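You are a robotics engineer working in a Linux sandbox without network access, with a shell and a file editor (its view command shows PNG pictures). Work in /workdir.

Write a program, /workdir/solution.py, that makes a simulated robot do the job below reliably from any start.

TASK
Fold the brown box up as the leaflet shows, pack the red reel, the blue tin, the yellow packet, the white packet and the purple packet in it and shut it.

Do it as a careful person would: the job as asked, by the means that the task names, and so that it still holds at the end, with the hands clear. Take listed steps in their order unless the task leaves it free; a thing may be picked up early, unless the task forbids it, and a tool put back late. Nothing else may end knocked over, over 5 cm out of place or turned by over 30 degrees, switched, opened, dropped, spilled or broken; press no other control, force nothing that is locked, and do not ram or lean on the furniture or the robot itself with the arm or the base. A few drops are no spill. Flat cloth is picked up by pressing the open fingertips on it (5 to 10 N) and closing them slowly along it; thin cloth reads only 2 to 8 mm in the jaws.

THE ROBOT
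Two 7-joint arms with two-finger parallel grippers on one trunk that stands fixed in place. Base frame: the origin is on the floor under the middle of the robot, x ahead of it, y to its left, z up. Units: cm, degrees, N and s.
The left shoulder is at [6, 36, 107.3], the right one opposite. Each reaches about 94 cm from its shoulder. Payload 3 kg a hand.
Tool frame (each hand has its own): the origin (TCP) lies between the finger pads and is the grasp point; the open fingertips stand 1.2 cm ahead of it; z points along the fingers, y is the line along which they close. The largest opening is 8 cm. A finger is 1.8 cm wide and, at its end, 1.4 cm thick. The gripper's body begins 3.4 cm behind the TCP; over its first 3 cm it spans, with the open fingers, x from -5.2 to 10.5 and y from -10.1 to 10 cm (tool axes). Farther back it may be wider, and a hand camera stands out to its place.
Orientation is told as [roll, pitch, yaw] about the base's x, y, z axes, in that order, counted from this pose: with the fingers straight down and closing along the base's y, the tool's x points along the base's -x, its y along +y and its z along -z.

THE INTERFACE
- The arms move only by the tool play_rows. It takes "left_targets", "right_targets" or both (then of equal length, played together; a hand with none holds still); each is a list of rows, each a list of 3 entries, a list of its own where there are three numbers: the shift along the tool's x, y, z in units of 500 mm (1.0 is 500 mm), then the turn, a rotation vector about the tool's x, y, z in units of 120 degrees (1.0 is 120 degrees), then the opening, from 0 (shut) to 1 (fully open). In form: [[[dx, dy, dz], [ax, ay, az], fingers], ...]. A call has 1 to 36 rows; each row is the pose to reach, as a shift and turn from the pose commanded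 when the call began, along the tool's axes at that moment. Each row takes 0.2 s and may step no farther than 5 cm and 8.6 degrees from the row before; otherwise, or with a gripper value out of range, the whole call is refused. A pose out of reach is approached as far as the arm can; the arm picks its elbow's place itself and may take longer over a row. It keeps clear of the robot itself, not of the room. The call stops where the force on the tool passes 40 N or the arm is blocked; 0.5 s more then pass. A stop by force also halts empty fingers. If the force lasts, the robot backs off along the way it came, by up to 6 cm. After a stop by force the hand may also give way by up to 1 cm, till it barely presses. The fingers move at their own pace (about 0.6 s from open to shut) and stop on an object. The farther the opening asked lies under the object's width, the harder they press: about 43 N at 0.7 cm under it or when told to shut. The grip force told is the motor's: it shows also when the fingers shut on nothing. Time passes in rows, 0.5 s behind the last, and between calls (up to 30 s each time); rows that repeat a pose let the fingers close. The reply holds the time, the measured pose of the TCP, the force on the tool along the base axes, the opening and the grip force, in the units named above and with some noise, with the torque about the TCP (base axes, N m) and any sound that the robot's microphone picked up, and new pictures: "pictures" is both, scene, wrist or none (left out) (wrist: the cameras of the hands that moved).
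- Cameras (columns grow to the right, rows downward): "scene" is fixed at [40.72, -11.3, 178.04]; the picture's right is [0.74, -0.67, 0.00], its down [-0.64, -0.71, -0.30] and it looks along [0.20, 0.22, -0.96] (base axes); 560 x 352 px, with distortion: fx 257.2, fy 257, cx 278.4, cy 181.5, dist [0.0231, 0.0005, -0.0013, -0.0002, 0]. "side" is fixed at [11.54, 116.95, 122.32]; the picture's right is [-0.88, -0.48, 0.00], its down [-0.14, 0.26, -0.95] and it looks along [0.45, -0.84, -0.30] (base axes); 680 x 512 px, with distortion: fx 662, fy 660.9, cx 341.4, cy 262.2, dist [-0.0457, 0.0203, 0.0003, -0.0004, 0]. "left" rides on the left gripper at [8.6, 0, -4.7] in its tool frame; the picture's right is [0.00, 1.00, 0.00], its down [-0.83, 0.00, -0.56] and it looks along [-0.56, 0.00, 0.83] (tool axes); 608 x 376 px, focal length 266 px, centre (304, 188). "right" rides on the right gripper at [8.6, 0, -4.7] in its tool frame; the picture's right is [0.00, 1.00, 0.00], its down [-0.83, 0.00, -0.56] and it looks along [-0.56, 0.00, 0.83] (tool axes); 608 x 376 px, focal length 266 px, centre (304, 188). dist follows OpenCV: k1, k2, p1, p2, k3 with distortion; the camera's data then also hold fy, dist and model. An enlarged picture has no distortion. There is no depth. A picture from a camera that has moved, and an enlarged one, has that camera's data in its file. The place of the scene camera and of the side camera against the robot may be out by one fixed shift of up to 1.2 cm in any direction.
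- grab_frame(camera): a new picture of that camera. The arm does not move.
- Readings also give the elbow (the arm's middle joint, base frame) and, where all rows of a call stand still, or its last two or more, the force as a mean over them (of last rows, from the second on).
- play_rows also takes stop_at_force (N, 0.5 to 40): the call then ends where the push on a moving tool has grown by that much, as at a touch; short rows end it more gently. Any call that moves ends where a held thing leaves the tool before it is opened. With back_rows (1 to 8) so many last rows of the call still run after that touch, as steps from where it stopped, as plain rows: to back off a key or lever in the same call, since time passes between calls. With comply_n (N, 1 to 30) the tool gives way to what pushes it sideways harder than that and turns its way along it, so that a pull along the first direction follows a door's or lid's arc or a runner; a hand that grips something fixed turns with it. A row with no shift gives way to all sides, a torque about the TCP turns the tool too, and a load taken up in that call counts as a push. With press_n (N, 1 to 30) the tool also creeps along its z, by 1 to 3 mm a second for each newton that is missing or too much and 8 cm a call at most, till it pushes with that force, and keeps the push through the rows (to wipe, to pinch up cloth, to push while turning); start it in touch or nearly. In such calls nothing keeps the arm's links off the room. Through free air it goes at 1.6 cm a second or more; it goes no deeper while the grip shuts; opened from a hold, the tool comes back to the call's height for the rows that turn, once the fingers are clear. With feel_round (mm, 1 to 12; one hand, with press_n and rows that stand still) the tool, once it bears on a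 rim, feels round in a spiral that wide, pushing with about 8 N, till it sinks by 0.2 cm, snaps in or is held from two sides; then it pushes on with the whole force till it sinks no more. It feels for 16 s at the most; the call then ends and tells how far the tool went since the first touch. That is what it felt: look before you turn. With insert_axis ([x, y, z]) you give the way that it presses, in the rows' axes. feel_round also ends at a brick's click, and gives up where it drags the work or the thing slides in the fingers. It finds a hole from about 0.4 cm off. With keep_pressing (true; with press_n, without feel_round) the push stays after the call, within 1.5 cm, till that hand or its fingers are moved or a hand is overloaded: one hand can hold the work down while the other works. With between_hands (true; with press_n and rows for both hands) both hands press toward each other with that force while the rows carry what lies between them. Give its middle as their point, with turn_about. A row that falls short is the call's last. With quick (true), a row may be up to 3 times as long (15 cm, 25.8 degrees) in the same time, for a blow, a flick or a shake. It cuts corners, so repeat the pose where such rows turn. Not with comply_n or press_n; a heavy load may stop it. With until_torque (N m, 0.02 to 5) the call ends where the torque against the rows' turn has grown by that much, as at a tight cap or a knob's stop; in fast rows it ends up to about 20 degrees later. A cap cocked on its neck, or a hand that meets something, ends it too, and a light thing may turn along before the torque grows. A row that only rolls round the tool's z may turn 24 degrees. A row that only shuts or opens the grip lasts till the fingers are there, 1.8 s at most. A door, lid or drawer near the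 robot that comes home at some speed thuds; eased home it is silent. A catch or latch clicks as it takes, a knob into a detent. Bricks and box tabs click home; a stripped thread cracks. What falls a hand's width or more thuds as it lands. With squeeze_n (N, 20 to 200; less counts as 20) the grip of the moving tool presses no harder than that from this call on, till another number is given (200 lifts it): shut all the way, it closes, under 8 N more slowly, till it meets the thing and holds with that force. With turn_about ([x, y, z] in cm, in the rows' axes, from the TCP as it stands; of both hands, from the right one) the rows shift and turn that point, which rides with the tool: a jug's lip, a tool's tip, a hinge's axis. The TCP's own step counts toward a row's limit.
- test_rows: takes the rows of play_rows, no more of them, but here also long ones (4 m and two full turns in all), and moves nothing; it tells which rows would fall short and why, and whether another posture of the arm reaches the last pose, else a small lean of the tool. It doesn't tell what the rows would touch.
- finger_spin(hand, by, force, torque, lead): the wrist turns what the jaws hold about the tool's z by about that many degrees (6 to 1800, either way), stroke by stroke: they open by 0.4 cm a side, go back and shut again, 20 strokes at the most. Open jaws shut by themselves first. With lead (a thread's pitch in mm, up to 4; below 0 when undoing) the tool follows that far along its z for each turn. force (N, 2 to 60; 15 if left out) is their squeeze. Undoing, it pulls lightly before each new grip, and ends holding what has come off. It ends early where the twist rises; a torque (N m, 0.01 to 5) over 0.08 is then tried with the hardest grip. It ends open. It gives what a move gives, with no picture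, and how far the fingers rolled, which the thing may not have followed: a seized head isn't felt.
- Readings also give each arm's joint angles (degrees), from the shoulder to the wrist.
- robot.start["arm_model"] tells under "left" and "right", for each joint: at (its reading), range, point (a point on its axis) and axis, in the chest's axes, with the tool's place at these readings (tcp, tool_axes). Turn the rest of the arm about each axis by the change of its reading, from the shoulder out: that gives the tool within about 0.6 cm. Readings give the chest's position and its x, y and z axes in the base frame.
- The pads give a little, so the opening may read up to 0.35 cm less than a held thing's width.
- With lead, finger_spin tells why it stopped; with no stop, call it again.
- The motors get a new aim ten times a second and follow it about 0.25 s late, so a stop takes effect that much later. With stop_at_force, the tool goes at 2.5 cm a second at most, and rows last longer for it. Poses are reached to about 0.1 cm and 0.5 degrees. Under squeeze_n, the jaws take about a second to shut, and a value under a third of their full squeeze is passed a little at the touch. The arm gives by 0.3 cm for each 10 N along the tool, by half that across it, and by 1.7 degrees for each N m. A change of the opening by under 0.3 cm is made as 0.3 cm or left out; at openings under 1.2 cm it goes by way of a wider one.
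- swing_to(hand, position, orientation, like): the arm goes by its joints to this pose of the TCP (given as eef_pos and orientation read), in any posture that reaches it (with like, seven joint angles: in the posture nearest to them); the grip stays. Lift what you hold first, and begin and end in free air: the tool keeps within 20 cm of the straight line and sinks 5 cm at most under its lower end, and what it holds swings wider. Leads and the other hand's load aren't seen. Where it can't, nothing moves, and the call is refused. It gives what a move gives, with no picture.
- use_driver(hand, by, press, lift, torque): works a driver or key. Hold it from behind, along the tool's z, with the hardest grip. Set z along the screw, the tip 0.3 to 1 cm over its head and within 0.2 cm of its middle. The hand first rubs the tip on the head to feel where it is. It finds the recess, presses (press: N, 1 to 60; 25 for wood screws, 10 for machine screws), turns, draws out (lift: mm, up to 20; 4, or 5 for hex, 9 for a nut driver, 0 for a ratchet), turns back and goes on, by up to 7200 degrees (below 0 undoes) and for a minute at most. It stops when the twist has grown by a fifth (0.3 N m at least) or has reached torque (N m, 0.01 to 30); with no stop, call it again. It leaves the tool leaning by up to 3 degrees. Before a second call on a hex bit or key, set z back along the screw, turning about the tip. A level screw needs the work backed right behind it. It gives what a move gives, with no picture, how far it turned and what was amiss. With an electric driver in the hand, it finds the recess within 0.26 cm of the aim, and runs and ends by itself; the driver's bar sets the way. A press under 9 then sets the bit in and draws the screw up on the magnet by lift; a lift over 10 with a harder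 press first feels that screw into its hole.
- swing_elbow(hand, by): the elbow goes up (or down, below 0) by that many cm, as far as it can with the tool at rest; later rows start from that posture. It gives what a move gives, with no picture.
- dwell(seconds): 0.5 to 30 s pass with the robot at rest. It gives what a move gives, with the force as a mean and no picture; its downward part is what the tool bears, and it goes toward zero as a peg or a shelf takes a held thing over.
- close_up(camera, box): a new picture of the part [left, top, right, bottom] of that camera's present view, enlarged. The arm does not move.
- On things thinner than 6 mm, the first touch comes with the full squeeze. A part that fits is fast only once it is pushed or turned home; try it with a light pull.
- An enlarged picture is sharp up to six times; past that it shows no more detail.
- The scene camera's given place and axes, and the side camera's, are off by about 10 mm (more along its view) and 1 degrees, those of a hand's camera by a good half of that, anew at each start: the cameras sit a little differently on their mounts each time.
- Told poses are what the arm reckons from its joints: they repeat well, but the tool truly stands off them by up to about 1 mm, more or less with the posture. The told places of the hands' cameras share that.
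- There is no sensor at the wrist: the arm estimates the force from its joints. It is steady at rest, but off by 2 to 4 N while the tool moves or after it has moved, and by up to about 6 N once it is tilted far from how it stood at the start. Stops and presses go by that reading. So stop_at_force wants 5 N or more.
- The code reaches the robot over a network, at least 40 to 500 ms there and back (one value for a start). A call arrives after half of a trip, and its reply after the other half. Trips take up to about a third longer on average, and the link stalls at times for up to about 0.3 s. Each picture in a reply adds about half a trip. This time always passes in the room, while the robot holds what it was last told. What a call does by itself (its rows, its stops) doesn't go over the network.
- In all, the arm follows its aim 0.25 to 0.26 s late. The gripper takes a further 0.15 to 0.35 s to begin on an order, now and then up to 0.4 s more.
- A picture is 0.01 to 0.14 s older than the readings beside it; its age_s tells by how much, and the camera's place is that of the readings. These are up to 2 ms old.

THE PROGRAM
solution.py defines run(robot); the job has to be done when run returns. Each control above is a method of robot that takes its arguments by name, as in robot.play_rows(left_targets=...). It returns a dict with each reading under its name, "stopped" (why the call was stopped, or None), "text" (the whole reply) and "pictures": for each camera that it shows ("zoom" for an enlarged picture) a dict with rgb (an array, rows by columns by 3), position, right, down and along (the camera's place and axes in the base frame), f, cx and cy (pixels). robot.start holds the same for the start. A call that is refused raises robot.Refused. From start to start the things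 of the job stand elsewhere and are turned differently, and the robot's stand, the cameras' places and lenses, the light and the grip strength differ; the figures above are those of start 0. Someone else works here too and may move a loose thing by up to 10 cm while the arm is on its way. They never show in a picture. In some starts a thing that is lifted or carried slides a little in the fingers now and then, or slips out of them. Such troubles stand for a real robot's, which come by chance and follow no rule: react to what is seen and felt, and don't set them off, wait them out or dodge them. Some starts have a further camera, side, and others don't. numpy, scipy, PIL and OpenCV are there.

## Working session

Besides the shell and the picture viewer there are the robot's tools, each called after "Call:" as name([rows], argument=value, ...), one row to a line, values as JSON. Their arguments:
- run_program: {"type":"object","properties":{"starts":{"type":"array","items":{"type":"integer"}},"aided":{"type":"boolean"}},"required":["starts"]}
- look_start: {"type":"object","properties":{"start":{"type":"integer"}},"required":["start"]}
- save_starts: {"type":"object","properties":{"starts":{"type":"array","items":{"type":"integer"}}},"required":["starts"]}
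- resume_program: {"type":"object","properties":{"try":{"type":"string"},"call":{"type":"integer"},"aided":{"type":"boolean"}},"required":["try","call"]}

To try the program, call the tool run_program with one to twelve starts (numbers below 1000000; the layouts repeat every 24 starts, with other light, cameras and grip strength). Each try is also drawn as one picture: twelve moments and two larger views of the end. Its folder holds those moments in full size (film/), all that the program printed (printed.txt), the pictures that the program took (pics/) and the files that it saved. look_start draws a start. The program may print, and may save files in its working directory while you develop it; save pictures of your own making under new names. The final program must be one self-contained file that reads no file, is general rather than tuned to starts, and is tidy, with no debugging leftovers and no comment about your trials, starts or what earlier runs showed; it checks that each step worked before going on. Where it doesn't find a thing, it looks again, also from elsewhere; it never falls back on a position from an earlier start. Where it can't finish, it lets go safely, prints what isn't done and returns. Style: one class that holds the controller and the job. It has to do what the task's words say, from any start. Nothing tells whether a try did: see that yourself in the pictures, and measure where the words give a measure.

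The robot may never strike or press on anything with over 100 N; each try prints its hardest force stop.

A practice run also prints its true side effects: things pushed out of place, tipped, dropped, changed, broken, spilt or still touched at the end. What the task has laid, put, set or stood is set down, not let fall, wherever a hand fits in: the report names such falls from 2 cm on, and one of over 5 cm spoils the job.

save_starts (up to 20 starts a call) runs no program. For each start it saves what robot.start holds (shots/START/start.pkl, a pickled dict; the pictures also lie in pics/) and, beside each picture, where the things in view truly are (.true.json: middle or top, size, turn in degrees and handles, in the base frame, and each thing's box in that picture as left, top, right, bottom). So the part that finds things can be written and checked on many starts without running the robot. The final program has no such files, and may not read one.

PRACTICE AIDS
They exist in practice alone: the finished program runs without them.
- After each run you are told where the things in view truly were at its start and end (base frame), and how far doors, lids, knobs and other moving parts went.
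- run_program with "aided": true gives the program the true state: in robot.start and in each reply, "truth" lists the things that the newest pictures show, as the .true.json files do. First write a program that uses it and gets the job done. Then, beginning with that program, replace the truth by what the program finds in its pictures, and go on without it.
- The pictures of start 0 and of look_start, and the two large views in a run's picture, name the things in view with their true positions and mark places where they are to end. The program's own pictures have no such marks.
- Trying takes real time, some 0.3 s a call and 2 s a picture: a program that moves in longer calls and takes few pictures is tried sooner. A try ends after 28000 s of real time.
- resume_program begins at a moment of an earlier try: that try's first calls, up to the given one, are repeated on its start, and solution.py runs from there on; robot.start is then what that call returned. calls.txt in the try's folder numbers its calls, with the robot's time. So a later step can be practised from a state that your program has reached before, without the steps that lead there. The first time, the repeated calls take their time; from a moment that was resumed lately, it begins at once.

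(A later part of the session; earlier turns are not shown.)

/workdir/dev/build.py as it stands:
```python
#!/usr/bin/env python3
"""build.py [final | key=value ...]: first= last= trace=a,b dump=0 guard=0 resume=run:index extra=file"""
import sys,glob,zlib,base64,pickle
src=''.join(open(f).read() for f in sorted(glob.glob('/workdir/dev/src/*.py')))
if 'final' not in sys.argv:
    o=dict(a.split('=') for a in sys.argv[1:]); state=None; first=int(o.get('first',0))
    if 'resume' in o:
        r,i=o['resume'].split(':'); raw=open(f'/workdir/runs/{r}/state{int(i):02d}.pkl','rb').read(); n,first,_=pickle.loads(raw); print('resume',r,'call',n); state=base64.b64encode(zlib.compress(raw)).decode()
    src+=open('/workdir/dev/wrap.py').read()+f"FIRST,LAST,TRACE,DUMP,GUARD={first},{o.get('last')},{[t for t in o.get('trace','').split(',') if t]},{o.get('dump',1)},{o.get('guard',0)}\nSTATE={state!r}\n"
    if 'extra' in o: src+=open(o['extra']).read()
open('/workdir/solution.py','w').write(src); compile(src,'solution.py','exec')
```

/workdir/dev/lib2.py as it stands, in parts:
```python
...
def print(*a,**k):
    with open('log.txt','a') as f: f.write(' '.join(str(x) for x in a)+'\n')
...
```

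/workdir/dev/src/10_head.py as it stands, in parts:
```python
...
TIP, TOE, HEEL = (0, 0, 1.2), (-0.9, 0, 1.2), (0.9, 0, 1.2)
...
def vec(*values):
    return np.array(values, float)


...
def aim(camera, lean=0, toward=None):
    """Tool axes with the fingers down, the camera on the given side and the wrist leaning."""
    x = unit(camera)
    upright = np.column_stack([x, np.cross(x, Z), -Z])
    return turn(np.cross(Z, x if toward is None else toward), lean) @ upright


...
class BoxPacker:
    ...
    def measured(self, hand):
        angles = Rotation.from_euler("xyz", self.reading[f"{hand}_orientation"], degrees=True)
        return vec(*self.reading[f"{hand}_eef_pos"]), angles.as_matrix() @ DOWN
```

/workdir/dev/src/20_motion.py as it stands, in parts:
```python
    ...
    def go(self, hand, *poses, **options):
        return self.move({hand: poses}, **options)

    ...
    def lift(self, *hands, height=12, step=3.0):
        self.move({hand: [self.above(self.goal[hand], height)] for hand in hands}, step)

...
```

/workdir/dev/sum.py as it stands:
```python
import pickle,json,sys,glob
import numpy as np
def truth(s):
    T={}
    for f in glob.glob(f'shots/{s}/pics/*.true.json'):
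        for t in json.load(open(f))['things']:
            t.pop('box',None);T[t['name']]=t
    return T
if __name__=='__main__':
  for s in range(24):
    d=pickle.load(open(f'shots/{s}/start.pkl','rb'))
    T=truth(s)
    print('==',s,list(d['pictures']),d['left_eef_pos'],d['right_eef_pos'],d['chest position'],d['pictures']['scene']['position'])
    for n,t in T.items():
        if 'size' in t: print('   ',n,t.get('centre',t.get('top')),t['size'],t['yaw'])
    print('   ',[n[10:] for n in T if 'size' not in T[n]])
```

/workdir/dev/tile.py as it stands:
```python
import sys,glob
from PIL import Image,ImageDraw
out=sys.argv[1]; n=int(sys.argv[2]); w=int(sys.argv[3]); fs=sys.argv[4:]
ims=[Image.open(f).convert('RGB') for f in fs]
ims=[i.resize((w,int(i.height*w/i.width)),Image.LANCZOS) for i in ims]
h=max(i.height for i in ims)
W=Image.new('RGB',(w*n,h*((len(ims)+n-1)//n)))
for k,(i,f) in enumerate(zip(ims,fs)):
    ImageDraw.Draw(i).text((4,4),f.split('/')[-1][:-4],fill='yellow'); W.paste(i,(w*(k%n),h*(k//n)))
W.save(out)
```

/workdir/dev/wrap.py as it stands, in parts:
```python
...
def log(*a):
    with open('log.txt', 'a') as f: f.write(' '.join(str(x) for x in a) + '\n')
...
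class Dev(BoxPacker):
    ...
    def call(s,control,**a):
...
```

Call:
resume_program(try="047_start18", call=43, aided=true)

```text
start 18: the program ran to its end; ended at 89 s after 9 calls; force stops 1, the hardest at 40 N; side effects: parcel ribbon is still touched; picture: runs/048_start18/film.png
truly, at the start (base frame, cm): brown box middle [62.7, -2.3, 74.1], turned 174.0 degrees; red reel middle [55.1, 31.9, 74.9], turned 101.0 degrees; brown box inside top [62.7, -2.5, 74.3], turned 174.0 degrees; blue tin middle [82.2, 17.5, 74.9], turned 138.0 degrees; yellow packet middle [85.5, 4.7, 74.9], turned -98.0 degrees; white packet middle [63.6, -46.1, 74.8], turned -78.0 degrees; purple packet middle [74.8, -43.0, 74.9], turned 38.0 degrees; brown box lid middle [60.4, -24.3, 74.1], turned to 0.0 degrees (shut 90.0, open 0.0); brown box inner wall middle [64.5, 14.8, 74.1], turned to -0.0 degrees (shut 90.0, open 0.0); brown box wall top middle [64.2, 11.9, 74.1], turned to -0.0 degrees (shut 90.0, open 0.0); brown box front wall middle [63.8, 9.0, 74.1], turned to -0.0 degrees (shut 90.0, open 0.0); brown box lid flap middle [59.3, -34.6, 74.1], turned to 0.0 degrees (shut 90.0, open 0.0); brown box right front ear middle [51.1, 10.2, 74.1], turned to -0.0 degrees (shut 90.0, open 0.0); brown box back wall middle [61.5, -13.6, 74.1], turned to -0.0 degrees (shut 90.0, open 0.0); brown box right lid wing middle [48.7, -23.5, 74.1], turned to 0.0 degrees (shut 90.0, open 0.0); brown box left lid wing middle [72.1, -25.9, 74.1], turned to 0.0 degrees (shut 90.0, open 0.0)
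truly, at the end (base frame, cm): brown box middle [51.0, 1.9, 74.2], turned 180.0 degrees; red reel middle [57.9, 29.8, 74.9], turned 101.0 degrees; brown box inside top [51.0, 1.7, 74.3], turned 180.0 degrees; blue tin middle [82.2, 17.5, 74.9], turned 138.0 degrees; yellow packet middle [85.5, 4.7, 74.9], turned -98.0 degrees; white packet middle [63.6, -46.1, 74.8], turned -78.0 degrees; purple packet middle [74.8, -43.0, 74.9], turned 38.0 degrees; brown box inner wall middle [51.0, 19.1, 74.2], turned to 0.0 degrees (shut 90.0, open 0.0); brown box wall top middle [51.0, 16.2, 74.2], turned to 0.0 degrees (shut 90.0, open 0.0); brown box left front ear middle [63.8, 13.1, 74.2], turned to 0.1 degrees (shut 90.0, open 0.0); brown box front wall middle [51.0, 13.2, 74.2], turned to 0.0 degrees (shut 90.0, open 0.0); brown box right front ear middle [38.2, 13.2, 74.2], turned to 0.0 degrees (shut 90.0, open 0.0); brown box left side middle [63.8, 1.8, 74.2], turned to 0.0 degrees (shut 90.0, open 0.0); brown box right side middle [38.1, 1.9, 74.2], turned to 0.0 degrees (shut 90.0, open 0.0); brown box left back ear middle [63.7, -9.4, 74.2], turned to 0.0 degrees (shut 90.0, open 0.0); brown box back wall middle [50.9, -9.5, 74.2], turned to -0.0 degrees (shut 90.0, open 0.0)
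truly, parts that move: brown box lid turns from 90 (shut) to 0 (open) degrees: 0 at the start, 0 to 0 on the way, 0 at the end; brown box inner wall turns from 90 (shut) to 0 (open) degrees: -0 at the start, -0 to -0 on the way, 0 at the end; brown box wall top turns from 90 (shut) to 0 (open) degrees: -0 at the start, -0 to -0 on the way, 0 at the end; brown box front wall turns from 90 (shut) to 0 (open) degrees: -0 at the start, -0 to -0 on the way, 0 at the end; brown box lid flap turns from 90 (shut) to 0 (open) degrees: 0 at the start, 0 to 0 on the way, 0 at the end; brown box right front ear turns from 90 (shut) to 0 (open) degrees: -0 at the start, -0 to -0 on the way, 0 at the end; brown box back wall turns from 90 (shut) to 0 (open) degrees: -0 at the start, -0.1 to -0 on the way, -0 at the end; brown box right lid wing turns from 90 (shut) to 0 (open) degrees: 0 at the start, 0 to 0 on the way, 0 at the end
```

```bash
cd /workdir; cat runs/048_start18/log.txt | cut -c1-330
```

```text
s [55.2, 32.06, 84.01] [0.2, -0.1, 0.3] [0.4, 0.2, 1.0] [-46.6, 23.8, 47.6, 136.9, -35.3, 31.4, 29.9] [22.7, 44.79, 133.98]
h [55.24, 32.0, 78.14] [0.2, 0.1, -0.1] [-0.7, 0.4, 3.1] [-37.7, 32.0, 36.7, 133.9, -45.2, 26.8, 36.4] [26.72, 45.8, 130.61]
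p [55.22, 32.03, 77.12] [0.1, 0.0, -0.2] [-2.6, -0.5, 11.0] [-36.3, 33.4, 34.9, 133.3, -46.8, 25.8, 37.5] [27.39, 45.8, 130.01]
(55.92, 31.33) [55.93, 31.42, 77.13] [0.2, 0.0, -0.1] [-5.2, 2.1, 10.7] [-36.5, 34.7, 36.1, 131.7, -47.7, 27.2, 38.6] [27.68, 46.09, 129.51]
{'name': 'red reel', 'centre': [55.7, 31.5, 74.9], 'size': [5.2, 5.2, 1.9], 'yaw': 101.0, 'tilt': 0, 'foot_top_z': [74.0, 75.9]}
(56.92, 30.33) [56.93, 30.36, 77.12] [0.2, 0.0, -0.2] [-4.7, 3.0, 12.6] [-34.9, 35.8, 36.1, 129.7, -47.1, 28.3, 39.0] [28.4, 45.7, 129.0]
{'name': 'red reel', 'centre': [56.6, 30.6, 74.9], 'size': [5.2, 5.2, 1.9], 'yaw': 101.0, 'tilt': 0, 'foot_top_z': [74.0, 75.9]}
(57.92, 29.67) [57.88, 29.71, 77.14] [0.2, 0.0, -0.2] [-2.9, 2.3, 9.5] [-33.8, 36.9, 36.1, 127.7, -46.6, 29.3, 38.9] [28.9, 45.49, 128.6]
{'name': 'red reel', 'centre': [57.5, 30.0, 74.9], 'size': [5.2, 5.2, 1.9], 'yaw': 101.0, 'tilt': 0, 'foot_top_z': [74.0, 75.9]}
   #27 ! : stopped in row 3 (left hand): the force on the tool passed its limit at 40 N (the readings are from after the stop); the commanded pose is now the measured one
X [58.37, 29.44, 77.14] [0.1, 0.1, -0.2] [-2.9, -0.6, 5.2] [-33.3, 37.4, 36.1, 126.7, -46.3, 29.9, 38.8] [29.11, 45.4, 128.38]
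END call 27 t 89
```

```bash
cd /workdir; cat > /tmp/x.py <<'E'
def MAIN(s):
    s.box=vec(51.02,1.96,179.69)
    hand='left'
    def on_top(p,depth=.35,w=0):
        axes=aim(-X); return vec(*p,s.table+1.9-depth)-axes@TIP,axes,w
    def rep(t):
        r=s.reading; s.call('grab_frame',camera='left'); log(t,r['left_eef_pos'],r['left_contact_force'],r['left_wrist_torque'],s.T['red reel']['centre'],s.T['red reel']['tilt'])
    s.goal[hand]=(*s.measured(hand),0)
    W=[(55.25,32),(55.92,31.33),(56.92,30.33),(57.92,29.67),(58.92,29.33),(59.92,29.33),(60.58,29.33)]
    s.go(hand,*[on_top(w,-.5) for w in W],step=1.5); rep('air')
    def drag(d,depth,w=0,step=.3):
        c=vec(*s.T['red reel']['centre'][:2]); s.go(hand,on_top(c,-1,w)); s.go(hand,on_top(c,depth,w),step=.3,hold=1); rep(f'press {depth} {w}')
        n=int(np.linalg.norm(d))
        for k in range(1,n+1):
            try: s.go(hand,on_top(c+vec(*d)*k/n,depth,w),step=step,hold=1); rep(k)
            except RuntimeError: rep('X'); break
        s.lift(hand,height=5); rep('up')
    drag((7,0),.35); drag((-4,-4),.35); drag((4,4),.15); drag((-4,4),.35,2.5)
E
python3 dev/build.py resume=047_start18:1 extra=/tmp/x.py
```

```text
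resume 047_start18 call 18
```

Call:
resume_program(try="047_start18", call=43, aided=true)

```text
start 18: the program ran to its end; ended at 140 s after 66 calls; force stops 0; side effects: none; picture: runs/049_start18/film.png
truly, at the start (base frame, cm): brown box middle [62.7, -2.3, 74.1], turned 174.0 degrees; red reel middle [55.1, 31.9, 74.9], turned 101.0 degrees; brown box inside top [62.7, -2.5, 74.3], turned 174.0 degrees; blue tin middle [82.2, 17.5, 74.9], turned 138.0 degrees; yellow packet middle [85.5, 4.7, 74.9], turned -98.0 degrees; white packet middle [63.6, -46.1, 74.8], turned -78.0 degrees; purple packet middle [74.8, -43.0, 74.9], turned 38.0 degrees; brown box lid middle [60.4, -24.3, 74.1], turned to 0.0 degrees (shut 90.0, open 0.0); brown box inner wall middle [64.5, 14.8, 74.1], turned to -0.0 degrees (shut 90.0, open 0.0); brown box wall top middle [64.2, 11.9, 74.1], turned to -0.0 degrees (shut 90.0, open 0.0); brown box front wall middle [63.8, 9.0, 74.1], turned to -0.0 degrees (shut 90.0, open 0.0); brown box lid flap middle [59.3, -34.6, 74.1], turned to 0.0 degrees (shut 90.0, open 0.0); brown box right front ear middle [51.1, 10.2, 74.1], turned to -0.0 degrees (shut 90.0, open 0.0); brown box back wall middle [61.5, -13.6, 74.1], turned to -0.0 degrees (shut 90.0, open 0.0); brown box right lid wing middle [48.7, -23.5, 74.1], turned to 0.0 degrees (shut 90.0, open 0.0); brown box left lid wing middle [72.1, -25.9, 74.1], turned to 0.0 degrees (shut 90.0, open 0.0)
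truly, at the end (base frame, cm): brown box middle [51.0, 1.9, 74.2], turned 180.0 degrees; red reel middle [58.1, 35.6, 74.9], turned 100.0 degrees; brown box inside top [51.0, 1.7, 74.3], turned 180.0 degrees; blue tin middle [82.2, 17.5, 74.9], turned 138.0 degrees; yellow packet middle [85.5, 4.7, 74.9], turned -98.0 degrees; white packet middle [63.6, -46.1, 74.8], turned -78.0 degrees; purple packet middle [74.8, -43.0, 74.9], turned 38.0 degrees; brown box inner wall middle [51.0, 19.1, 74.2], turned to 0.0 degrees (shut 90.0, open 0.0); brown box wall top middle [51.0, 16.2, 74.2], turned to 0.0 degrees (shut 90.0, open 0.0); brown box left front ear middle [63.8, 13.1, 74.2], turned to 0.1 degrees (shut 90.0, open 0.0); brown box front wall middle [51.0, 13.2, 74.2], turned to 0.0 degrees (shut 90.0, open 0.0); brown box right front ear middle [38.2, 13.2, 74.2], turned to 0.0 degrees (shut 90.0, open 0.0); brown box left side middle [63.8, 1.8, 74.2], turned to 0.0 degrees (shut 90.0, open 0.0); brown box right side middle [38.1, 1.9, 74.2], turned to 0.0 degrees (shut 90.0, open 0.0); brown box lid flap middle [50.8, -30.6, 74.2], turned to 0.0 degrees (shut 90.0, open 0.0)
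truly, parts that move: brown box lid turns from 90 (shut) to 0 (open) degrees: 0 at the start, 0 to 0 on the way, 0 at the end; brown box inner wall turns from 90 (shut) to 0 (open) degrees: -0 at the start, -0 to -0 on the way, 0 at the end; brown box wall top turns from 90 (shut) to 0 (open) degrees: -0 at the start, -0 to -0 on the way, 0 at the end; brown box front wall turns from 90 (shut) to 0 (open) degrees: -0 at the start, -0 to -0 on the way, 0 at the end; brown box lid flap turns from 90 (shut) to 0 (open) degrees: 0 at the start, 0 to 0 on the way, 0 at the end; brown box right front ear turns from 90 (shut) to 0 (open) degrees: -0 at the start, -0 to -0 on the way, 0 at the end; brown box back wall turns from 90 (shut) to 0 (open) degrees: -0 at the start, -0 to -0 on the way, -0 at the end; brown box right lid wing turns from 90 (shut) to 0 (open) degrees: 0 at the start, 0 to 0 on the way, 0 at the end
```

```bash
cd /workdir; cat runs/049_start18/log.txt | cut -c1-200
```

```text
air [60.61, 29.37, 77.61] [-1.4, -1.2, 1.6] [0.09, -0.19, 0.04] [55.1, 31.9, 74.9] 0
press 0.35 0 [55.15, 31.95, 77.13] [-3.2, 1.3, 10.0] [-0.21, -0.01, 0.0] [55.1, 31.9, 74.9] 0
1 [56.09, 31.89, 77.12] [-5.5, 0.9, 11.9] [-0.16, -0.01, -0.05] [56.1, 31.8, 74.9] 0
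2 [57.02, 31.89, 77.14] [-4.5, -0.4, 13.6] [-0.09, 0.04, -0.07] [57.0, 31.8, 74.9] 0
3 [58.04, 31.91, 77.13] [-4.9, -0.3, 12.9] [0.01, -0.08, -0.04] [58.0, 31.8, 74.9] 0
4 [59.05, 31.89, 77.13] [-6.7, 1.1, 12.4] [-0.31, -0.15, -0.06] [59.0, 31.8, 74.9] 0
5 [60.02, 31.83, 77.11] [-5.8, -0.7, 13.2] [-0.09, -0.19, -0.1] [60.0, 31.8, 74.9] 0
6 [61.06, 31.85, 77.12] [-6.2, 1.0, 13.7] [-0.23, -0.07, 0.04] [61.0, 31.8, 74.9] 0
7 [62.1, 31.8, 77.14] [-5.8, 0.9, 10.3] [-0.26, -0.15, -0.11] [62.1, 31.8, 74.9] 0
up [62.11, 31.94, 79.07] [0.5, 1.3, 2.2] [-0.07, 0.03, -0.17] [62.1, 31.8, 74.9] 0
press 0.35 0 [62.11, 31.84, 77.12] [-3.8, 0.6, 11.5] [-0.15, -0.08, 0.05] [62.1, 31.8, 74.9] 0
1 [61.53, 31.13, 77.12] [1.9, 2.3, 9.0] [0.1, 0.18, -0.08] [61.5, 31.1, 74.9] 0
2 [60.66, 30.31, 77.12] [2.7, 4.3, 8.5] [-0.12, 0.13, 0.03] [60.7, 30.2, 74.9] 0
3 [59.94, 29.55, 77.13] [0.6, 2.5, 8.9] [0.05, -0.03, 0.07] [59.9, 29.5, 74.9] 0
4 [59.11, 28.68, 77.15] [2.4, 3.5, 10.2] [-0.04, 0.17, 0.04] [59.1, 28.6, 74.9] 0
5 [58.37, 27.94, 77.12] [4.1, 3.2, 9.2] [-0.08, 0.26, 0.05] [58.4, 27.9, 74.9] 0
up [58.11, 27.88, 79.04] [0.2, 0.0, 0.6] [-0.01, 0.02, -0.1] [58.1, 27.8, 74.9] 0
press 0.15 0 [58.14, 27.87, 77.14] [-0.8, 0.2, 5.3] [-0.13, -0.11, -0.01] [58.1, 27.8, 74.9] 0
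1 [58.85, 28.48, 77.12] [-1.1, -3.6, 6.3] [0.12, -0.09, 0.01] [58.8, 28.4, 74.9] 0
2 [59.67, 29.39, 77.13] [-1.5, -2.4, 7.0] [-0.02, -0.22, 0.03] [59.6, 29.3, 74.9] 0
3 [60.44, 30.1, 77.13] [-4.0, -2.4, 7.7] [0.11, -0.24, -0.09] [60.4, 30.0, 74.9] 0
4 [61.28, 30.88, 77.13] [-1.8, -3.2, 7.5] [0.04, -0.07, -0.17] [61.2, 30.8, 74.9] 0
5 [62.1, 31.71, 77.13] [-1.5, -2.6, 7.0] [-0.05, -0.15, -0.12] [62.0, 31.6, 74.9] 0
up [62.11, 31.82, 79.07] [-0.5, 1.2, 0.6] [-0.05, -0.09, -0.08] [62.0, 31.7, 74.9] 0
press 0.35 2.5 [62.0, 31.75, 77.12] [-3.6, 2.1, 12.0] [-0.3, -0.07, -0.07] [62.0, 31.6, 74.9] 0
1 [61.37, 32.43, 77.13] [3.3, -3.0, 9.6] [0.11, 0.1, -0.02] [61.4, 32.3, 74.9] 0
2 [60.59, 33.19, 77.13] [2.6, -4.0, 9.2] [0.19, 0.08, -0.04] [60.6, 33.1, 74.9] 0
3 [59.81, 34.0, 77.11] [1.4, -2.6, 9.4] [0.02, -0.06, -0.08] [59.9, 33.9, 74.9] 0
4 [59.02, 34.82, 77.12] [-0.6, -3.1, 8.3] [0.02, -0.2, 0.08] [59.1, 34.7, 74.9] 0
5 [58.19, 35.59, 77.12] [2.1, -5.4, 7.7] [0.21, 0.04, 0.04] [58.2, 35.5, 74.9] 0
up [57.98, 35.76, 79.08] [-0.3, -0.8, 0.1] [0.12, -0.15, -0.11] [58.1, 35.6, 74.9] 0
END call 84 t 140
```

```bash
cd /workdir; cat > /tmp/x.py <<'E'
def MAIN(s):
    s.box=vec(51.02,1.96,179.69)
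    hand='left'
    def rep(t):
        r=s.reading; s.call('grab_frame',camera='left'); log(t,r['left_eef_pos'],r['left_contact_force'],s.T['red reel']['centre'],s.T['red reel']['tilt'],s.T['red reel']['yaw'])
    s.goal[hand]=(*s.measured(hand),0); rng=np.random.default_rng(1)
    def trial(depth,lean,w,legs=30):
        def on_top(p,d=depth):
            axes=aim(-X,lean); return vec(*p,s.table+1.9-d)-axes@(HEEL if lean else TIP),axes,w
        def down():
            s.lift(hand,height=7); rep('up'); c=vec(*s.T['red reel']['centre'][:2]); s.go(hand,on_top(c,-1)); s.go(hand,on_top(c),step=.3,hold=1)
        log('TRIAL',depth,lean,w); down()
        for k in range(legs//3):
            try: s.go(hand,*[on_top(rng.uniform((54,29),(70,46))) for _ in range(3)],step=1.2)
            except RuntimeError: rep('X'); down()
        rep('end')
    trial(.35,0,0,45); trial(.35,14,0,45)
    s.lift(hand,height=7)
E
python3 dev/build.py resume=047_start18:1 extra=/tmp/x.py; python3 - <<'E'
import sys; sys.path.insert(0,'dev')
from sum import truth
import numpy as np
for n in range(24):
    T=truth(n); print(n,[ (k[:3],tuple(np.round(T[k]['centre'][:2]).astype(int).tolist()),round(float(np.hypot(T[k]['centre'][0]-6,T[k]['centre'][1]-36)),1)) for k in('red reel','blue tin')])
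E
```

```text
resume 047_start18 call 18
0 [('red', (63, 38), 56.9), ('blu', (69, 47), 64.3)]
1 [('red', (75, 31), 69.0), ('blu', (57, 19), 53.7)]
2 [('red', (54, 26), 49.5), ('blu', (71, 38), 65.3)]
3 [('red', (63, 50), 58.9), ('blu', (53, 37), 46.9)]
4 [('red', (56, 26), 50.5), ('blu', (67, 38), 60.7)]
5 [('red', (76, 19), 72.3), ('blu', (85, 23), 80.2)]
6 [('red', (60, 30), 54.4), ('blu', (69, 34), 63.2)]
7 [('red', (53, 22), 48.8), ('blu', (67, 29), 61.5)]
8 [('red', (61, 33), 54.7), ('blu', (72, 31), 66.2)]
9 [('red', (77, 35), 70.9), ('blu', (93, 43), 87.3)]
10 [('red', (83, 37), 76.7), ('blu', (65, 39), 59.2)]
11 [('red', (71, 39), 64.9), ('blu', (51, 50), 47.0)]
12 [('red', (84, 26), 79.1), ('blu', (78, 42), 72.8)]
13 [('red', (56, 31), 50.2), ('blu', (66, 26), 60.5)]
14 [('red', (65, 31), 59.5), ('blu', (82, 16), 78.9)]
15 [('red', (68, 27), 63.0), ('blu', (79, 25), 74.1)]
16 [('red', (84, 20), 79.2), ('blu', (71, 31), 65.5)]
17 [('red', (67, 25), 62.1), ('blu', (72, 39), 66.1)]
18 [('red', (55, 32), 49.3), ('blu', (82, 18), 78.4)]
19 [('red', (79, 48), 73.9), ('blu', (56, 37), 50.1)]
20 [('red', (63, 49), 58.6), ('blu', (89, 33), 83.3)]
21 [('red', (55, 26), 49.5), ('blu', (64, 41), 58.6)]
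22 [('red', (78, 18), 73.8), ('blu', (63, 27), 57.6)]
23 [('red', (67, 26), 62.1), ('blu', (58, 16), 55.4)]
```

Call:
resume_program(try="047_start18", call=43, aided=true)

```text
start 18: the program crashed; ended at 242 s after 138 calls; force stops 22, the hardest at 62 N; side effects: parcel ribbon is still touched; picture: runs/050_start18/film.png
truly, at the start (base frame, cm): brown box middle [62.7, -2.3, 74.1], turned 174.0 degrees; red reel middle [55.1, 31.9, 74.9], turned 101.0 degrees; brown box inside top [62.7, -2.5, 74.3], turned 174.0 degrees; blue tin middle [82.2, 17.5, 74.9], turned 138.0 degrees; yellow packet middle [85.5, 4.7, 74.9], turned -98.0 degrees; white packet middle [63.6, -46.1, 74.8], turned -78.0 degrees; purple packet middle [74.8, -43.0, 74.9], turned 38.0 degrees; brown box lid middle [60.4, -24.3, 74.1], turned to 0.0 degrees (shut 90.0, open 0.0); brown box inner wall middle [64.5, 14.8, 74.1], turned to -0.0 degrees (shut 90.0, open 0.0); brown box wall top middle [64.2, 11.9, 74.1], turned to -0.0 degrees (shut 90.0, open 0.0); brown box front wall middle [63.8, 9.0, 74.1], turned to -0.0 degrees (shut 90.0, open 0.0); brown box lid flap middle [59.3, -34.6, 74.1], turned to 0.0 degrees (shut 90.0, open 0.0); brown box right front ear middle [51.1, 10.2, 74.1], turned to -0.0 degrees (shut 90.0, open 0.0); brown box back wall middle [61.5, -13.6, 74.1], turned to -0.0 degrees (shut 90.0, open 0.0); brown box right lid wing middle [48.7, -23.5, 74.1], turned to 0.0 degrees (shut 90.0, open 0.0); brown box left lid wing middle [72.1, -25.9, 74.1], turned to 0.0 degrees (shut 90.0, open 0.0)
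truly, at the end (base frame, cm): brown box middle [51.0, 1.9, 74.2], turned 180.0 degrees; red reel middle [64.9, 42.2, 74.9], turned 98.0 degrees; brown box inside top [51.0, 1.7, 74.3], turned 180.0 degrees; blue tin middle [82.2, 17.5, 74.9], turned 138.0 degrees; yellow packet middle [85.5, 4.7, 74.9], turned -98.0 degrees; white packet middle [63.6, -46.1, 74.8], turned -78.0 degrees; purple packet middle [74.8, -43.0, 74.9], turned 38.0 degrees; brown box inner wall middle [51.0, 19.1, 74.2], turned to 0.0 degrees (shut 90.0, open 0.0); brown box left front ear middle [63.8, 13.1, 74.2], turned to 0.1 degrees (shut 90.0, open 0.0); brown box wall top middle [51.0, 16.2, 74.2], turned to 0.0 degrees (shut 90.0, open 0.0); brown box front wall middle [51.0, 13.2, 74.2], turned to 0.0 degrees (shut 90.0, open 0.0); brown box right front ear middle [38.2, 13.2, 74.2], turned to 0.0 degrees (shut 90.0, open 0.0); brown box left side middle [63.8, 1.8, 74.2], turned to 0.0 degrees (shut 90.0, open 0.0); brown box lid flap middle [50.8, -30.6, 74.2], turned to 0.0 degrees (shut 90.0, open 0.0)
truly, parts that move: brown box lid turns from 90 (shut) to 0 (open) degrees: 0 at the start, 0 to 0 on the way, 0 at the end; brown box inner wall turns from 90 (shut) to 0 (open) degrees: -0 at the start, -0 to -0 on the way, 0 at the end; brown box wall top turns from 90 (shut) to 0 (open) degrees: -0 at the start, -0 to -0 on the way, 0 at the end; brown box front wall turns from 90 (shut) to 0 (open) degrees: -0 at the start, -0 to -0 on the way, 0 at the end; brown box lid flap turns from 90 (shut) to 0 (open) degrees: 0 at the start, 0 to 0 on the way, 0 at the end; brown box right front ear turns from 90 (shut) to 0 (open) degrees: -0 at the start, -0 to -0 on the way,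 0 at the end; brown box back wall turns from 90 (shut) to 0 (open) degrees: -0 at the start, -0 to -0 on the way, -0 at the end; brown box right lid wing turns from 90 (shut) to 0 (open) degrees: 0 at the start, 0 to 0 on the way, 0 at the end
Traceback (most recent call last):
  File "solution.py", line 1366, in trial
    try: s.go(hand,*[on_top(rng.uniform((54,29),(70,46))) for _ in range(3)],step=1.2)
         ~~~~^^^^^^^^^^^^^^^^^^^^^^^^^^^^^^^^^^^^^^^^^^^^^^^^^^^^^^^^^^^^^^^^^^^^^^^^^
  File "solution.py", line 286, in go
    return self.move({hand: poses}, **options)
           ~~~~~~~~~^^^^^^^^^^^^^^^^^^^^^^^^^^
  File "solution.py", line 281, in move
    raise RuntimeError("a pose is out of reach" if short else "a hand was stopped")
RuntimeError: a hand was stopped

During handling of the above exception, another exception occurred:

Traceback (most recent call last):
  File "solution.py", line 1347, in run
    try: MAIN(d)
         ~~~~^^^
  File "solution.py", line 1369, in MAIN
    trial(.35,0,0,45); trial(.35,14,0,45)
                       ~~~~~^^^^^^^^^^^^^
  File "solution.py", line 1367, in trial
    except RuntimeError: rep('X'); down()
                                   ~~~~^^
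  File "solution.py", line 1363, in down
    s.lift(hand,height=7); rep('up'); c=vec(*s.T['red reel']['centre'][:2]); s.go(hand,on_top(c,-1)); s.go(hand,on_top(c),step=.3,hold=1)
                                                                                                      ~~~~^^^^^^^^^^^^^^^^^^^^^^^^^^^^^^^
  File "solution.py", line 286, in go
    return self.move({hand: poses}, **options)
           ~~~~~~~~~^^^^^^^^^^^^^^^^^^^^^^^^^^
  File "solution.py", line 281, in move
    raise RuntimeError("a pose is out of reach" if short else "a hand was stopped")
RuntimeError: a hand was stopped
```

```bash
cd /workdir; cat runs/050_start18/log.txt | cut -c1-160
```

```text
TRIAL 0.35 0 0
up [55.19, 32.04, 84.04] [0.3, 0.3, 1.1] [55.1, 31.9, 74.9] 0 101.0
   #23 ! : stopped in row 3 (left hand): the force on the tool passed its limit at 40 N (the readings are from after the stop); the commanded pose is now the me
X [55.74, 32.96, 77.15] [-0.7, 0.1, 1.3] [55.7, 32.4, 74.9] 0 100.0
up [55.64, 32.95, 80.94] [0.0, -0.4, 0.7] [55.7, 32.4, 74.9] 0 100.0
   #29 ! : stopped in row 2 (left hand): the force on the tool passed its limit at 40 N (the readings are from after the stop); the commanded pose is now the me
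X [56.16, 32.46, 77.14] [-1.7, -0.1, 2.2] [56.1, 32.5, 74.9] 0 100.0
up [56.11, 32.45, 81.04] [-1.4, 1.7, 0.8] [56.1, 32.5, 74.9] 0 100.0
   #35 ! : stopped in row 6 (left hand): the force on the tool passed its limit at 58 N (the readings are from after the stop); the commanded pose is now the me
X [57.64, 37.05, 77.14] [-2.2, 1.4, 3.1] [57.8, 35.6, 74.9] 0 101.0
up [57.63, 37.07, 81.0] [-0.9, -0.2, 1.4] [57.8, 35.6, 74.9] 0 101.0
   #41 ! : stopped in row 4 (left hand): the force on the tool passed its limit at 40 N (the readings are from after the stop); the commanded pose is now the me
X [57.66, 33.59, 77.16] [-0.7, -0.1, 3.4] [57.8, 34.1, 74.9] 0 101.0
up [57.64, 33.58, 80.91] [-0.2, 1.6, 0.5] [57.8, 34.1, 74.9] 0 101.0
   #47 ! : stopped in row 4 (left hand): the force on the tool passed its limit at 40 N (the readings are from after the stop); the commanded pose is now the me
X [60.21, 35.5, 77.14] [-0.3, 0.4, 3.2] [59.9, 34.8, 74.9] 0 101.0
up [60.21, 35.5, 81.02] [-0.9, -0.9, 1.4] [59.9, 34.8, 74.9] 0 101.0
   #53 ! : stopped in row 5 (left hand): the force on the tool passed its limit at 41 N (the readings are from after the stop); the commanded pose is now the me
X [61.88, 31.61, 77.11] [-2.5, -0.3, 2.2] [61.6, 32.7, 74.9] 0 101.0
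up [61.88, 31.71, 81.04] [0.6, 0.2, 1.7] [61.6, 32.7, 74.9] 0 101.0
   #59 ! : stopped in row 12 (left hand): the force on the tool passed its limit at 40 N (the readings are from after the stop); the commanded pose is now the m
X [56.01, 36.45, 77.14] [-1.2, 1.5, 2.0] [57.6, 35.7, 74.9] 0 102.0
up [56.04, 36.42, 80.96] [0.6, 1.3, 1.9] [57.6, 35.7, 74.9] 0 102.0
   #65 ! : stopped in row 3 (left hand): the force on the tool passed its limit at 40 N (the readings are from after the stop); the commanded pose is now the me
X [58.71, 35.23, 77.13] [-1.3, 0.7, 1.7] [58.4, 35.4, 74.9] 0 102.0
up [58.66, 35.29, 80.96] [-0.7, 0.4, 1.3] [58.4, 35.4, 74.9] 0 102.0
   #71 ! : stopped in row 9 (left hand): the force on the tool passed its limit at 40 N (the readings are from after the stop); the commanded pose is now the me
X [56.8, 42.89, 77.13] [-2.0, -0.8, 2.1] [57.9, 40.9, 74.9] 0 102.0
up [56.77, 42.89, 81.01] [0.4, 0.7, -0.7] [58.0, 40.9, 74.9] 0 102.0
   #77 ! : stopped in row 3 (left hand): the force on the tool passed its limit at 40 N (the readings are from after the stop); the commanded pose is now the me
X [57.96, 39.18, 77.14] [-1.9, -0.8, 2.7] [58.0, 39.8, 74.9] 0 102.0
up [57.99, 39.23, 80.97] [-1.3, 0.8, 1.2] [58.0, 39.8, 74.9] 0 102.0
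   #83 ! : stopped in row 2 (left hand): the force on the tool passed its limit at 62 N (the readings are from after the stop); the commanded pose is now the me
X [58.14, 39.31, 77.15] [-2.2, 0.3, 0.0] [58.3, 39.4, 74.9] 0 102.0
up [58.1, 39.37, 80.95] [0.4, -0.2, 1.5] [58.2, 39.4, 74.9] 0 102.0
   #89 ! : stopped in row 4 (left hand): the force on the tool passed its limit at 40 N (the readings are from after the stop); the commanded pose is now the me
X [58.43, 40.43, 77.14] [-2.5, -1.5, 6.3] [58.5, 40.2, 74.9] 0 102.0
up [58.42, 40.4, 80.98] [-1.7, -0.7, 1.9] [58.5, 40.2, 74.9] 0 102.0
   #95 ! : stopped in row 4 (left hand): the force on the tool passed its limit at 40 N (the readings are from after the stop); the commanded pose is now the me
X [60.32, 39.53, 77.14] [-1.8, -1.5, 4.8] [59.9, 39.8, 74.9] 0 102.0
up [60.28, 39.54, 80.99] [0.2, 1.1, 0.6] [59.9, 39.8, 74.9] 0 102.0
   #101 ! : stopped in row 3 (left hand): the force on the tool passed its limit at 40 N (the readings are from after the stop); the commanded pose is now the m
X [60.99, 40.36, 77.14] [-1.1, -1.1, 1.9] [60.8, 40.1, 74.9] 0 102.0
up [60.99, 40.25, 80.98] [-0.8, 0.1, 1.2] [60.8, 40.1, 74.9] 0 102.0
   #107 ! : stopped in row 2 (left hand): the force on the tool passed its limit at 40 N (the readings are from after the stop); the commanded pose is now the m
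X [61.14, 39.78, 77.14] [-0.7, 0.9, 3.1] [61.2, 39.9, 74.9] 0 102.0
up [61.2, 39.76, 81.04] [-1.4, -0.9, 1.3] [61.2, 39.9, 74.9] 0 102.0
end [61.27, 39.9, 77.13] [-1.6, 0.1, 10.8] [61.2, 39.9, 74.9] 0 102.0
TRIAL 0.35 14 0
up [61.23, 39.92, 81.0] [-0.1, 0.3, 0.6] [61.2, 39.9, 74.9] 0 102.0
   #118 ! : stopped in row 2 (left hand): the force on the tool passed its limit at 40 N (the readings are from after the stop); the commanded pose is now the m
X [61.95, 39.84, 77.33] [0.3, -0.1, 3.4] [61.5, 39.9, 74.9] 0 102.0
up [62.0, 39.86, 80.95] [-0.5, -1.4, -0.4] [61.5, 39.9, 74.9] 0 102.0
   #124 ! : stopped in row 8 (left hand): the force on the tool passed its limit at 40 N (the readings are from after the stop); the commanded pose is now the m
X [57.81, 40.23, 77.34] [-4.5, 0.0, 9.7] [58.1, 40.0, 74.9] 0 102.0
up [57.78, 40.22, 80.98] [-1.3, -0.8, 2.3] [58.1, 40.0, 74.9] 0 102.0
   #130 ! : stopped in row 2 (left hand): the force on the tool passed its limit at 40 N (the readings are from after the stop); the commanded pose is now the m
X [59.37, 39.93, 77.34] [-0.8, 0.0, 2.6] [58.6, 40.0, 74.9] 0 102.0
up [59.38, 40.01, 80.99] [-2.3, -0.2, -1.2] [58.6, 40.0, 74.9] 0 102.0
   #136 ! : stopped in row 13 (left hand): the force on the tool passed its limit at 40 N (the readings are from after the stop); the commanded pose is now the 
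X [69.36, 33.97, 77.36] [0.0, -0.2, 2.8] [67.7, 34.9, 74.9] 0 102.0
up [69.38, 34.01, 80.97] [-0.5, -0.9, 0.2] [67.7, 34.9, 74.9] 0 102.0
   #143 ! : stopped in row 11 (left hand): the force on the tool passed its limit at 40 N (the readings are from after the stop); the commanded pose is now the 
X [65.1, 39.63, 77.33] [-1.0, 1.2, 4.2] [65.4, 38.9, 74.9] 0 101.0
up [65.07, 39.67, 80.97] [-0.2, 0.4, 1.1] [65.4, 38.9, 74.9] 0 101.0
   #151 ! : stopped in row 4 (left hand): the force on the tool passed its limit at 40 N (the readings are from after the stop); the commanded pose is now the m
X [64.67, 42.55, 77.34] [-3.1, -0.8, 4.3] [64.8, 42.2, 74.9] 0 98.0
up [64.66, 42.56, 81.04] [-1.0, 0.6, 0.2] [64.8, 42.2, 74.9] 0 98.0
   #156 ! : stopped in row 6 (left hand): the force on the tool passed its limit at 40 N (the readings are from after the stop); the commanded pose is now the m
Traceback (most recent call last):
  File "solution.py", line 1366, in trial
    try: s.go(hand,*[on_top(rng.uniform((54,29),(70,46))) for _ in range(3)],step=1.2)
         ~~~~^^^^^^^^^^^^^^^^^^^^^^^^^^^^^^^^^^^^^^^^^^^^^^^^^^^^^^^^^^^^^^^^^^^^^^^^^
  File "solution.py", line 286, in go
    return self.move({hand: poses}, **options)
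           ~~~~~~~~~^^^^^^^^^^^^^^^^^^^^^^^^^^
  File "solution.py", line 281, in move
    raise RuntimeError("a pose is out of reach" if short else "a hand was stopped")
RuntimeError: a hand was stopped

During handling of the above exception, another exception occurred:

Traceback (most recent call last):
  File "solution.py", line 1347, in run
    try: MAIN(d)
         ~~~~^^^
  File "solution.py", line 1369, in MAIN
    trial(.35,0,0,45); trial(.35,14,0,45)
                       ~~~~~^^^^^^^^^^^^^
  File "solution.py", line 1367, in trial
    except RuntimeError: rep('X'); down()
                                   ~~~~^^
  File "solution.py", line 1363, in down
    s.lift(hand,height=7); rep('up'); c=vec(*s.T['red reel']['centre'][:2]); s.go(hand,on_top(c,-1)); s.go(hand,on_top(c),step=.3,hold=1)
                                                                                                      ~~~~^^^^^^^^^^^^^^^^^^^^^^^^^^^^^^^
  File "solution.py", line 286, in go
    return self.move({hand: poses}, **options)
           ~~~~~~~~~^^^^^^^^^^^^^^^^^^^^^^^^^^
  File "solution.py", line 281, in move
    raise RuntimeError("a pose is out of reach" if short else "a hand was stopped")
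RuntimeError: a hand was stopped
```

```bash
cd /workdir; cat > /tmp/x.py <<'E'
def MAIN(s):
    s.box=vec(51.02,1.96,179.69)
    hand='left'; L=log; globals()['log']=lambda *a:None
    def rep(t):
        r=s.reading; s.call('grab_frame',camera='left'); return (t,r['left_eef_pos'],r['left_contact_force'],s.T['red reel']['centre'])
    s.goal[hand]=(*s.measured(hand),0); rng=np.random.default_rng(1)
    def trial(depth,lean,step,legs):
        def on_top(p,d=depth):
            axes=aim(-X,lean); return vec(*p,s.table+1.9-d)-axes@(HEEL if lean else TIP),axes,0
        def down():
            s.lift(hand,height=7); rep('up'); c=vec(*s.T['red reel']['centre'][:2]); s.go(hand,on_top(c,-1)); s.go(hand,on_top(c),step=.3,hold=1)
        down(); n=0; way=0
        for k in range(legs):
            p=s.measured(hand)[0]
            try: hit=s.go(hand,on_top(rng.uniform((54,29),(70,46))),step=step,stop_at_force=14)
            except RuntimeError: hit=True
            way+=np.linalg.norm(s.measured(hand)[0]-p)
            if hit: n+=1; down()
        L('TRIAL',depth,lean,step,'stops',n,'way',round(way),rep('end'))
    trial(.2,0,.3,12); trial(.2,0,.5,12); trial(.35,0,.5,12); trial(.2,14,.4,12)
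    s.lift(hand,height=7)
E
python3 dev/build.py resume=047_start18:1 extra=/tmp/x.py
```

```text
resume 047_start18 call 18
```

Call:
resume_program(try="047_start18", call=43, aided=true)

```text
start 18: the program ran to its end; ended at 359 s after 128 calls; force stops 3, the hardest at 40 N; side effects: none; picture: runs/051_start18/film.png
truly, at the start (base frame, cm): brown box middle [62.7, -2.3, 74.1], turned 174.0 degrees; red reel middle [55.1, 31.9, 74.9], turned 101.0 degrees; brown box inside top [62.7, -2.5, 74.3], turned 174.0 degrees; blue tin middle [82.2, 17.5, 74.9], turned 138.0 degrees; yellow packet middle [85.5, 4.7, 74.9], turned -98.0 degrees; white packet middle [63.6, -46.1, 74.8], turned -78.0 degrees; purple packet middle [74.8, -43.0, 74.9], turned 38.0 degrees; brown box lid middle [60.4, -24.3, 74.1], turned to 0.0 degrees (shut 90.0, open 0.0); brown box inner wall middle [64.5, 14.8, 74.1], turned to -0.0 degrees (shut 90.0, open 0.0); brown box wall top middle [64.2, 11.9, 74.1], turned to -0.0 degrees (shut 90.0, open 0.0); brown box front wall middle [63.8, 9.0, 74.1], turned to -0.0 degrees (shut 90.0, open 0.0); brown box lid flap middle [59.3, -34.6, 74.1], turned to 0.0 degrees (shut 90.0, open 0.0); brown box right front ear middle [51.1, 10.2, 74.1], turned to -0.0 degrees (shut 90.0, open 0.0); brown box back wall middle [61.5, -13.6, 74.1], turned to -0.0 degrees (shut 90.0, open 0.0); brown box right lid wing middle [48.7, -23.5, 74.1], turned to 0.0 degrees (shut 90.0, open 0.0); brown box left lid wing middle [72.1, -25.9, 74.1], turned to 0.0 degrees (shut 90.0, open 0.0)
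truly, at the end (base frame, cm): brown box middle [51.0, 1.9, 74.2], turned 180.0 degrees; red reel middle [58.3, 36.6, 74.9], turned 99.0 degrees; brown box inside top [51.0, 1.7, 74.3], turned 180.0 degrees; blue tin middle [82.2, 17.5, 74.9], turned 138.0 degrees; yellow packet middle [85.5, 4.7, 74.9], turned -98.0 degrees; white packet middle [63.6, -46.1, 74.8], turned -78.0 degrees; purple packet middle [74.8, -43.0, 74.9], turned 38.0 degrees; brown box inner wall middle [51.0, 19.1, 74.2], turned to 0.0 degrees (shut 90.0, open 0.0); brown box wall top middle [51.0, 16.2, 74.2], turned to 0.0 degrees (shut 90.0, open 0.0); brown box left front ear middle [63.8, 13.1, 74.2], turned to 0.1 degrees (shut 90.0, open 0.0); brown box front wall middle [51.0, 13.2, 74.2], turned to 0.0 degrees (shut 90.0, open 0.0); brown box right front ear middle [38.2, 13.2, 74.2], turned to 0.0 degrees (shut 90.0, open 0.0); brown box left side middle [63.8, 1.8, 74.2], turned to 0.0 degrees (shut 90.0, open 0.0); brown box right side middle [38.1, 1.9, 74.2], turned to 0.0 degrees (shut 90.0, open 0.0); brown box lid flap middle [50.8, -30.6, 74.2], turned to 0.0 degrees (shut 90.0, open 0.0)
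truly, parts that move: brown box lid turns from 90 (shut) to 0 (open) degrees: 0 at the start, 0 to 0 on the way, 0 at the end; brown box inner wall turns from 90 (shut) to 0 (open) degrees: -0 at the start, -0 to -0 on the way, 0 at the end; brown box wall top turns from 90 (shut) to 0 (open) degrees: -0 at the start, -0 to -0 on the way, 0 at the end; brown box front wall turns from 90 (shut) to 0 (open) degrees: -0 at the start, -0 to -0 on the way, 0 at the end; brown box lid flap turns from 90 (shut) to 0 (open) degrees: 0 at the start, 0 to 0 on the way, 0 at the end; brown box right front ear turns from 90 (shut) to 0 (open) degrees: -0 at the start, -0 to -0 on the way, 0 at the end; brown box back wall turns from 90 (shut) to 0 (open) degrees: -0 at the start, -0 to -0 on the way, -0 at the end; brown box right lid wing turns from 90 (shut) to 0 (open) degrees: 0 at the start, 0 to 0 on the way, 0 at the end
```

```bash
cd /workdir; cat runs/051_start18/log.txt | cut -c1-160
```

```text
TRIAL 0.2 0 0.3 stops 0 way 95 ('end', [61.84, 45.59, 77.15], [1.2, -3.0, 7.6], [61.8, 45.1, 74.9])
TRIAL 0.2 0 0.5 stops 4 way 72 ('end', [62.35, 41.75, 77.13], [3.3, -1.8, 8.1], [62.4, 41.5, 74.9])
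TRIAL 0.35 0 0.5 stops 10 way 41 ('end', [59.43, 39.08, 77.13], [-4.3, -0.6, 11.8], [59.4, 39.1, 74.9])
TRIAL 0.2 14 0.4 stops 0 way 78 ('end', [58.79, 36.01, 77.3], [1.2, -2.3, 7.6], [58.3, 36.6, 74.9])
```

```bash
cd /workdir; grep -rhoi "[a-z]* hand out of reach.*" runs/*/log.txt runs/*/printed.txt | cut -c1-260 | sort | uniq | head -12; grep -rhoi "stopped in row.*" runs/*/log.txt | cut -c1-200 | sed 's/[0-9]\+/N/g' | sort | uniq -c | sort -rn | head
```

```text
left hand out of reach, approached as far as the arm can: row 1 (row 1: the arm would meet the other arm; short by 0.3 cm and 0.0 degrees)
left hand out of reach, approached as far as the arm can: row 10 (row 10: the arm would meet the robot's body; short by 1.9 cm and 2.0 degrees)
left hand out of reach, approached as far as the arm can: row 12 (row 12: the arm is stretched; short by 1.7 cm and 5.0 degrees)
left hand out of reach, approached as far as the arm can: row 15 (row 15: the arm would meet the other arm; short by 0.5 cm and 0.0 degrees)
left hand out of reach, approached as far as the arm can: row 19 (row 19: the arm would meet the other arm; short by 0.5 cm and 0.0 degrees) | stops so far: 1, the hardest at 132 N
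left hand out of reach, approached as far as the arm can: row 2 (row 2: the arm would meet the other arm; short by 0.3 cm and 0.0 degrees)
left hand out of reach, approached as far as the arm can: row 2 (row 2: the arm would meet the other arm; short by 0.4 cm and 0.0 degrees)
left hand out of reach, approached as far as the arm can: row 2 (row 2: the arm would meet the other arm; short by 0.5 cm and 0.0 degrees)
left hand out of reach, approached as far as the arm can: row 2 (row 2: the arm would meet the other arm; short by 0.6 cm and 0.0 degrees)
left hand out of reach, approached as far as the arm can: row 3 (row 3: the arm would meet the other arm; short by 0.4 cm and 0.0 degrees)
left hand out of reach, approached as far as the arm can: row 6 (row 6: the arm would meet the other arm; short by 1.2 cm and 3.0 degrees)
left hand out of reach, approached as far as the arm can: row 7 (row 7: the arm would meet the other arm; short by 1.1 cm and 3.0 degrees)
     29 stopped in row N (left hand): the force on the tool passed its limit at N N (the readings are from after the stop); the commanded pose is now the measured one
      7 stopped in row N (right hand): the force on the tool changed by as much as was asked (hand on the other arm); the commanded pose now lies on the row's line, as far along as the tool got
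      6 stopped in row N (right hand): the force on the tool passed its limit at N N (the readings are from after the stop); the commanded pose is now the measured one
      4 stopped in row N (left hand): the held thing left the tool; the commanded pose is now the measured one
      3 stopped in row N (right hand): the force on the tool changed by as much as was asked; the commanded pose now lies on the row's line, as far along as the tool got
      2 stopped in row N (left hand): the force on the tool changed by as much as was asked; the commanded pose now lies on the row's line, as far along as the tool got
      1 stopped in row N (right hand): the force on the tool changed by as much as was asked (hand on the other arm); the commanded pose now lies on the row's line
```

```bash
cd /workdir; grep -r -B1 -A2 "the arm is stretched" runs/*/log.txt | cut -c1-260 | head -8; python3 dev/tile.py /tmp/a.png 3 560 runs/047_start9/film/09* runs/047_start9/film/10* runs/047_start9/film/11*; ls runs/047_start9/film; cat runs/047_start9/pics/$(ls runs/047_start9/pics | tail -2 | head -1) | head -c 300; grep -n "def rows\|def play\|def go" -A14 dev/lib2.py | head -60
```

```text
runs/006_start0/log.txt-every row is in reach
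runs/006_start0/log.txt:left 0 10 82.0 the arm is stretched
runs/006_start0/log.txt:left 0 0 78.0 the arm is stretched
runs/006_start0/log.txt:left 0 -10 72.0 the arm is stretched
runs/006_start0/log.txt:left 20 10 84.0 the arm is stretched
runs/006_start0/log.txt:left 20 0 81.0 the arm is stretched
runs/006_start0/log.txt:left 20 -10 76.0 the arm is stretched
--
00_0s.png
01_9s.png
02_35s.png
03_50s.png
04_65s.png
05_81s.png
06_94s.png
07_110s.png
08_125s.png
09_146s.png
10_171s.png
11_182s.png
{"position": [81.62, 22.86, 196.5], "right": [-0.1899, 0.9818, 0.0], "down": [0.9714, 0.1879, -0.1453], "along": [-0.1426, -0.0276, -0.9894], "f": 379.3, "cx": 278.4, "cy": 181.5, "fy": 379.0, "dist": [0.0231, 0.0005, -0.0013, -0.0002, 0], "model": "radial", "age_s": 0.044}89:    def play(s,left=None,right=None,step=3.0,turn=7.0,hold=0,touch=False,**kw):
90-        paths={h:w for h,w in(('left',left),('right',right)) if w}
91-        n=max(len(w) for w in paths.values())
92-        cur={h:tuple(s.cmd[h]) for h in paths}; rows={h:[] for h in paths}
93-        for i in range(n):
94-            tg={h:tuple(c if a is None else a for a,c in zip(w[min(i,len(w)-1)],cur[h])) for h,w in paths.items()}
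95-            o={h:(split(h,cur[h][1]),split(h,tg[h][1])) for h in paths}
96-            k=max(1,*(int(np.ceil(max(np.linalg.norm(tg[h][0]-cur[h][0])/step,np.linalg.norm(o[h][1]-o[h][0])/turn)-1e-6)) for h in paths))
97-            fs=[j/k for j in range(1,k+1)]
98-            D=max(np.linalg.norm(tg[h][0]-cur[h][0]) for h in paths)
99-            if i==n-1 and D/k>1.0:
100-                left_=[0.]
101-                for g in(.25,.55,1.0,1.6,2.4):
102-                    if g<D/k and left_[-1]+g<D-.3: left_.append(left_[-1]+g)
103-                f0=1-left_[-1]/D; k0=int(np.ceil(k*f0-1e-6))
--
137:    def go(s,h,*w,**kw): return s.play(**{h:list(w)},**kw)
138-    def up(s,h,z=12,w=None):
139-        p=s.cmd[h][0].copy(); p[2]=max(p[2],s.table+z); return p,None,w
140-    def over(s,pose,z=12):
141-        p=pose[0].copy(); p[2]=s.table+z; return p,pose[1],pose[2]
142-    def transit(s,left=None,right=None,z=12,wide=13):
143-        W={}
144-        for h,q,k in(('left',left,1),('right',right,-1)):
145-            if q is None: continue
146-            a=s.up(h,z); b=s.over(q,max(z,q[0][2]-s.table)); mid=(a[0]+b[0])/2
147-            mid[1]=k*max(k*mid[1],min(k*mid[1]+wide,k*s.c[1]+17))
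148-            W[h]=[a,(mid,join((split(h,s.cmd[h][1])+split(h,q[1]))/2),None),b]
149-        for h in W:
150-            if s.sw(h)<-10: s.go(h,W[h][0]); s.elbow(h)
151-        s.play(**W,step=4,turn=8)
```

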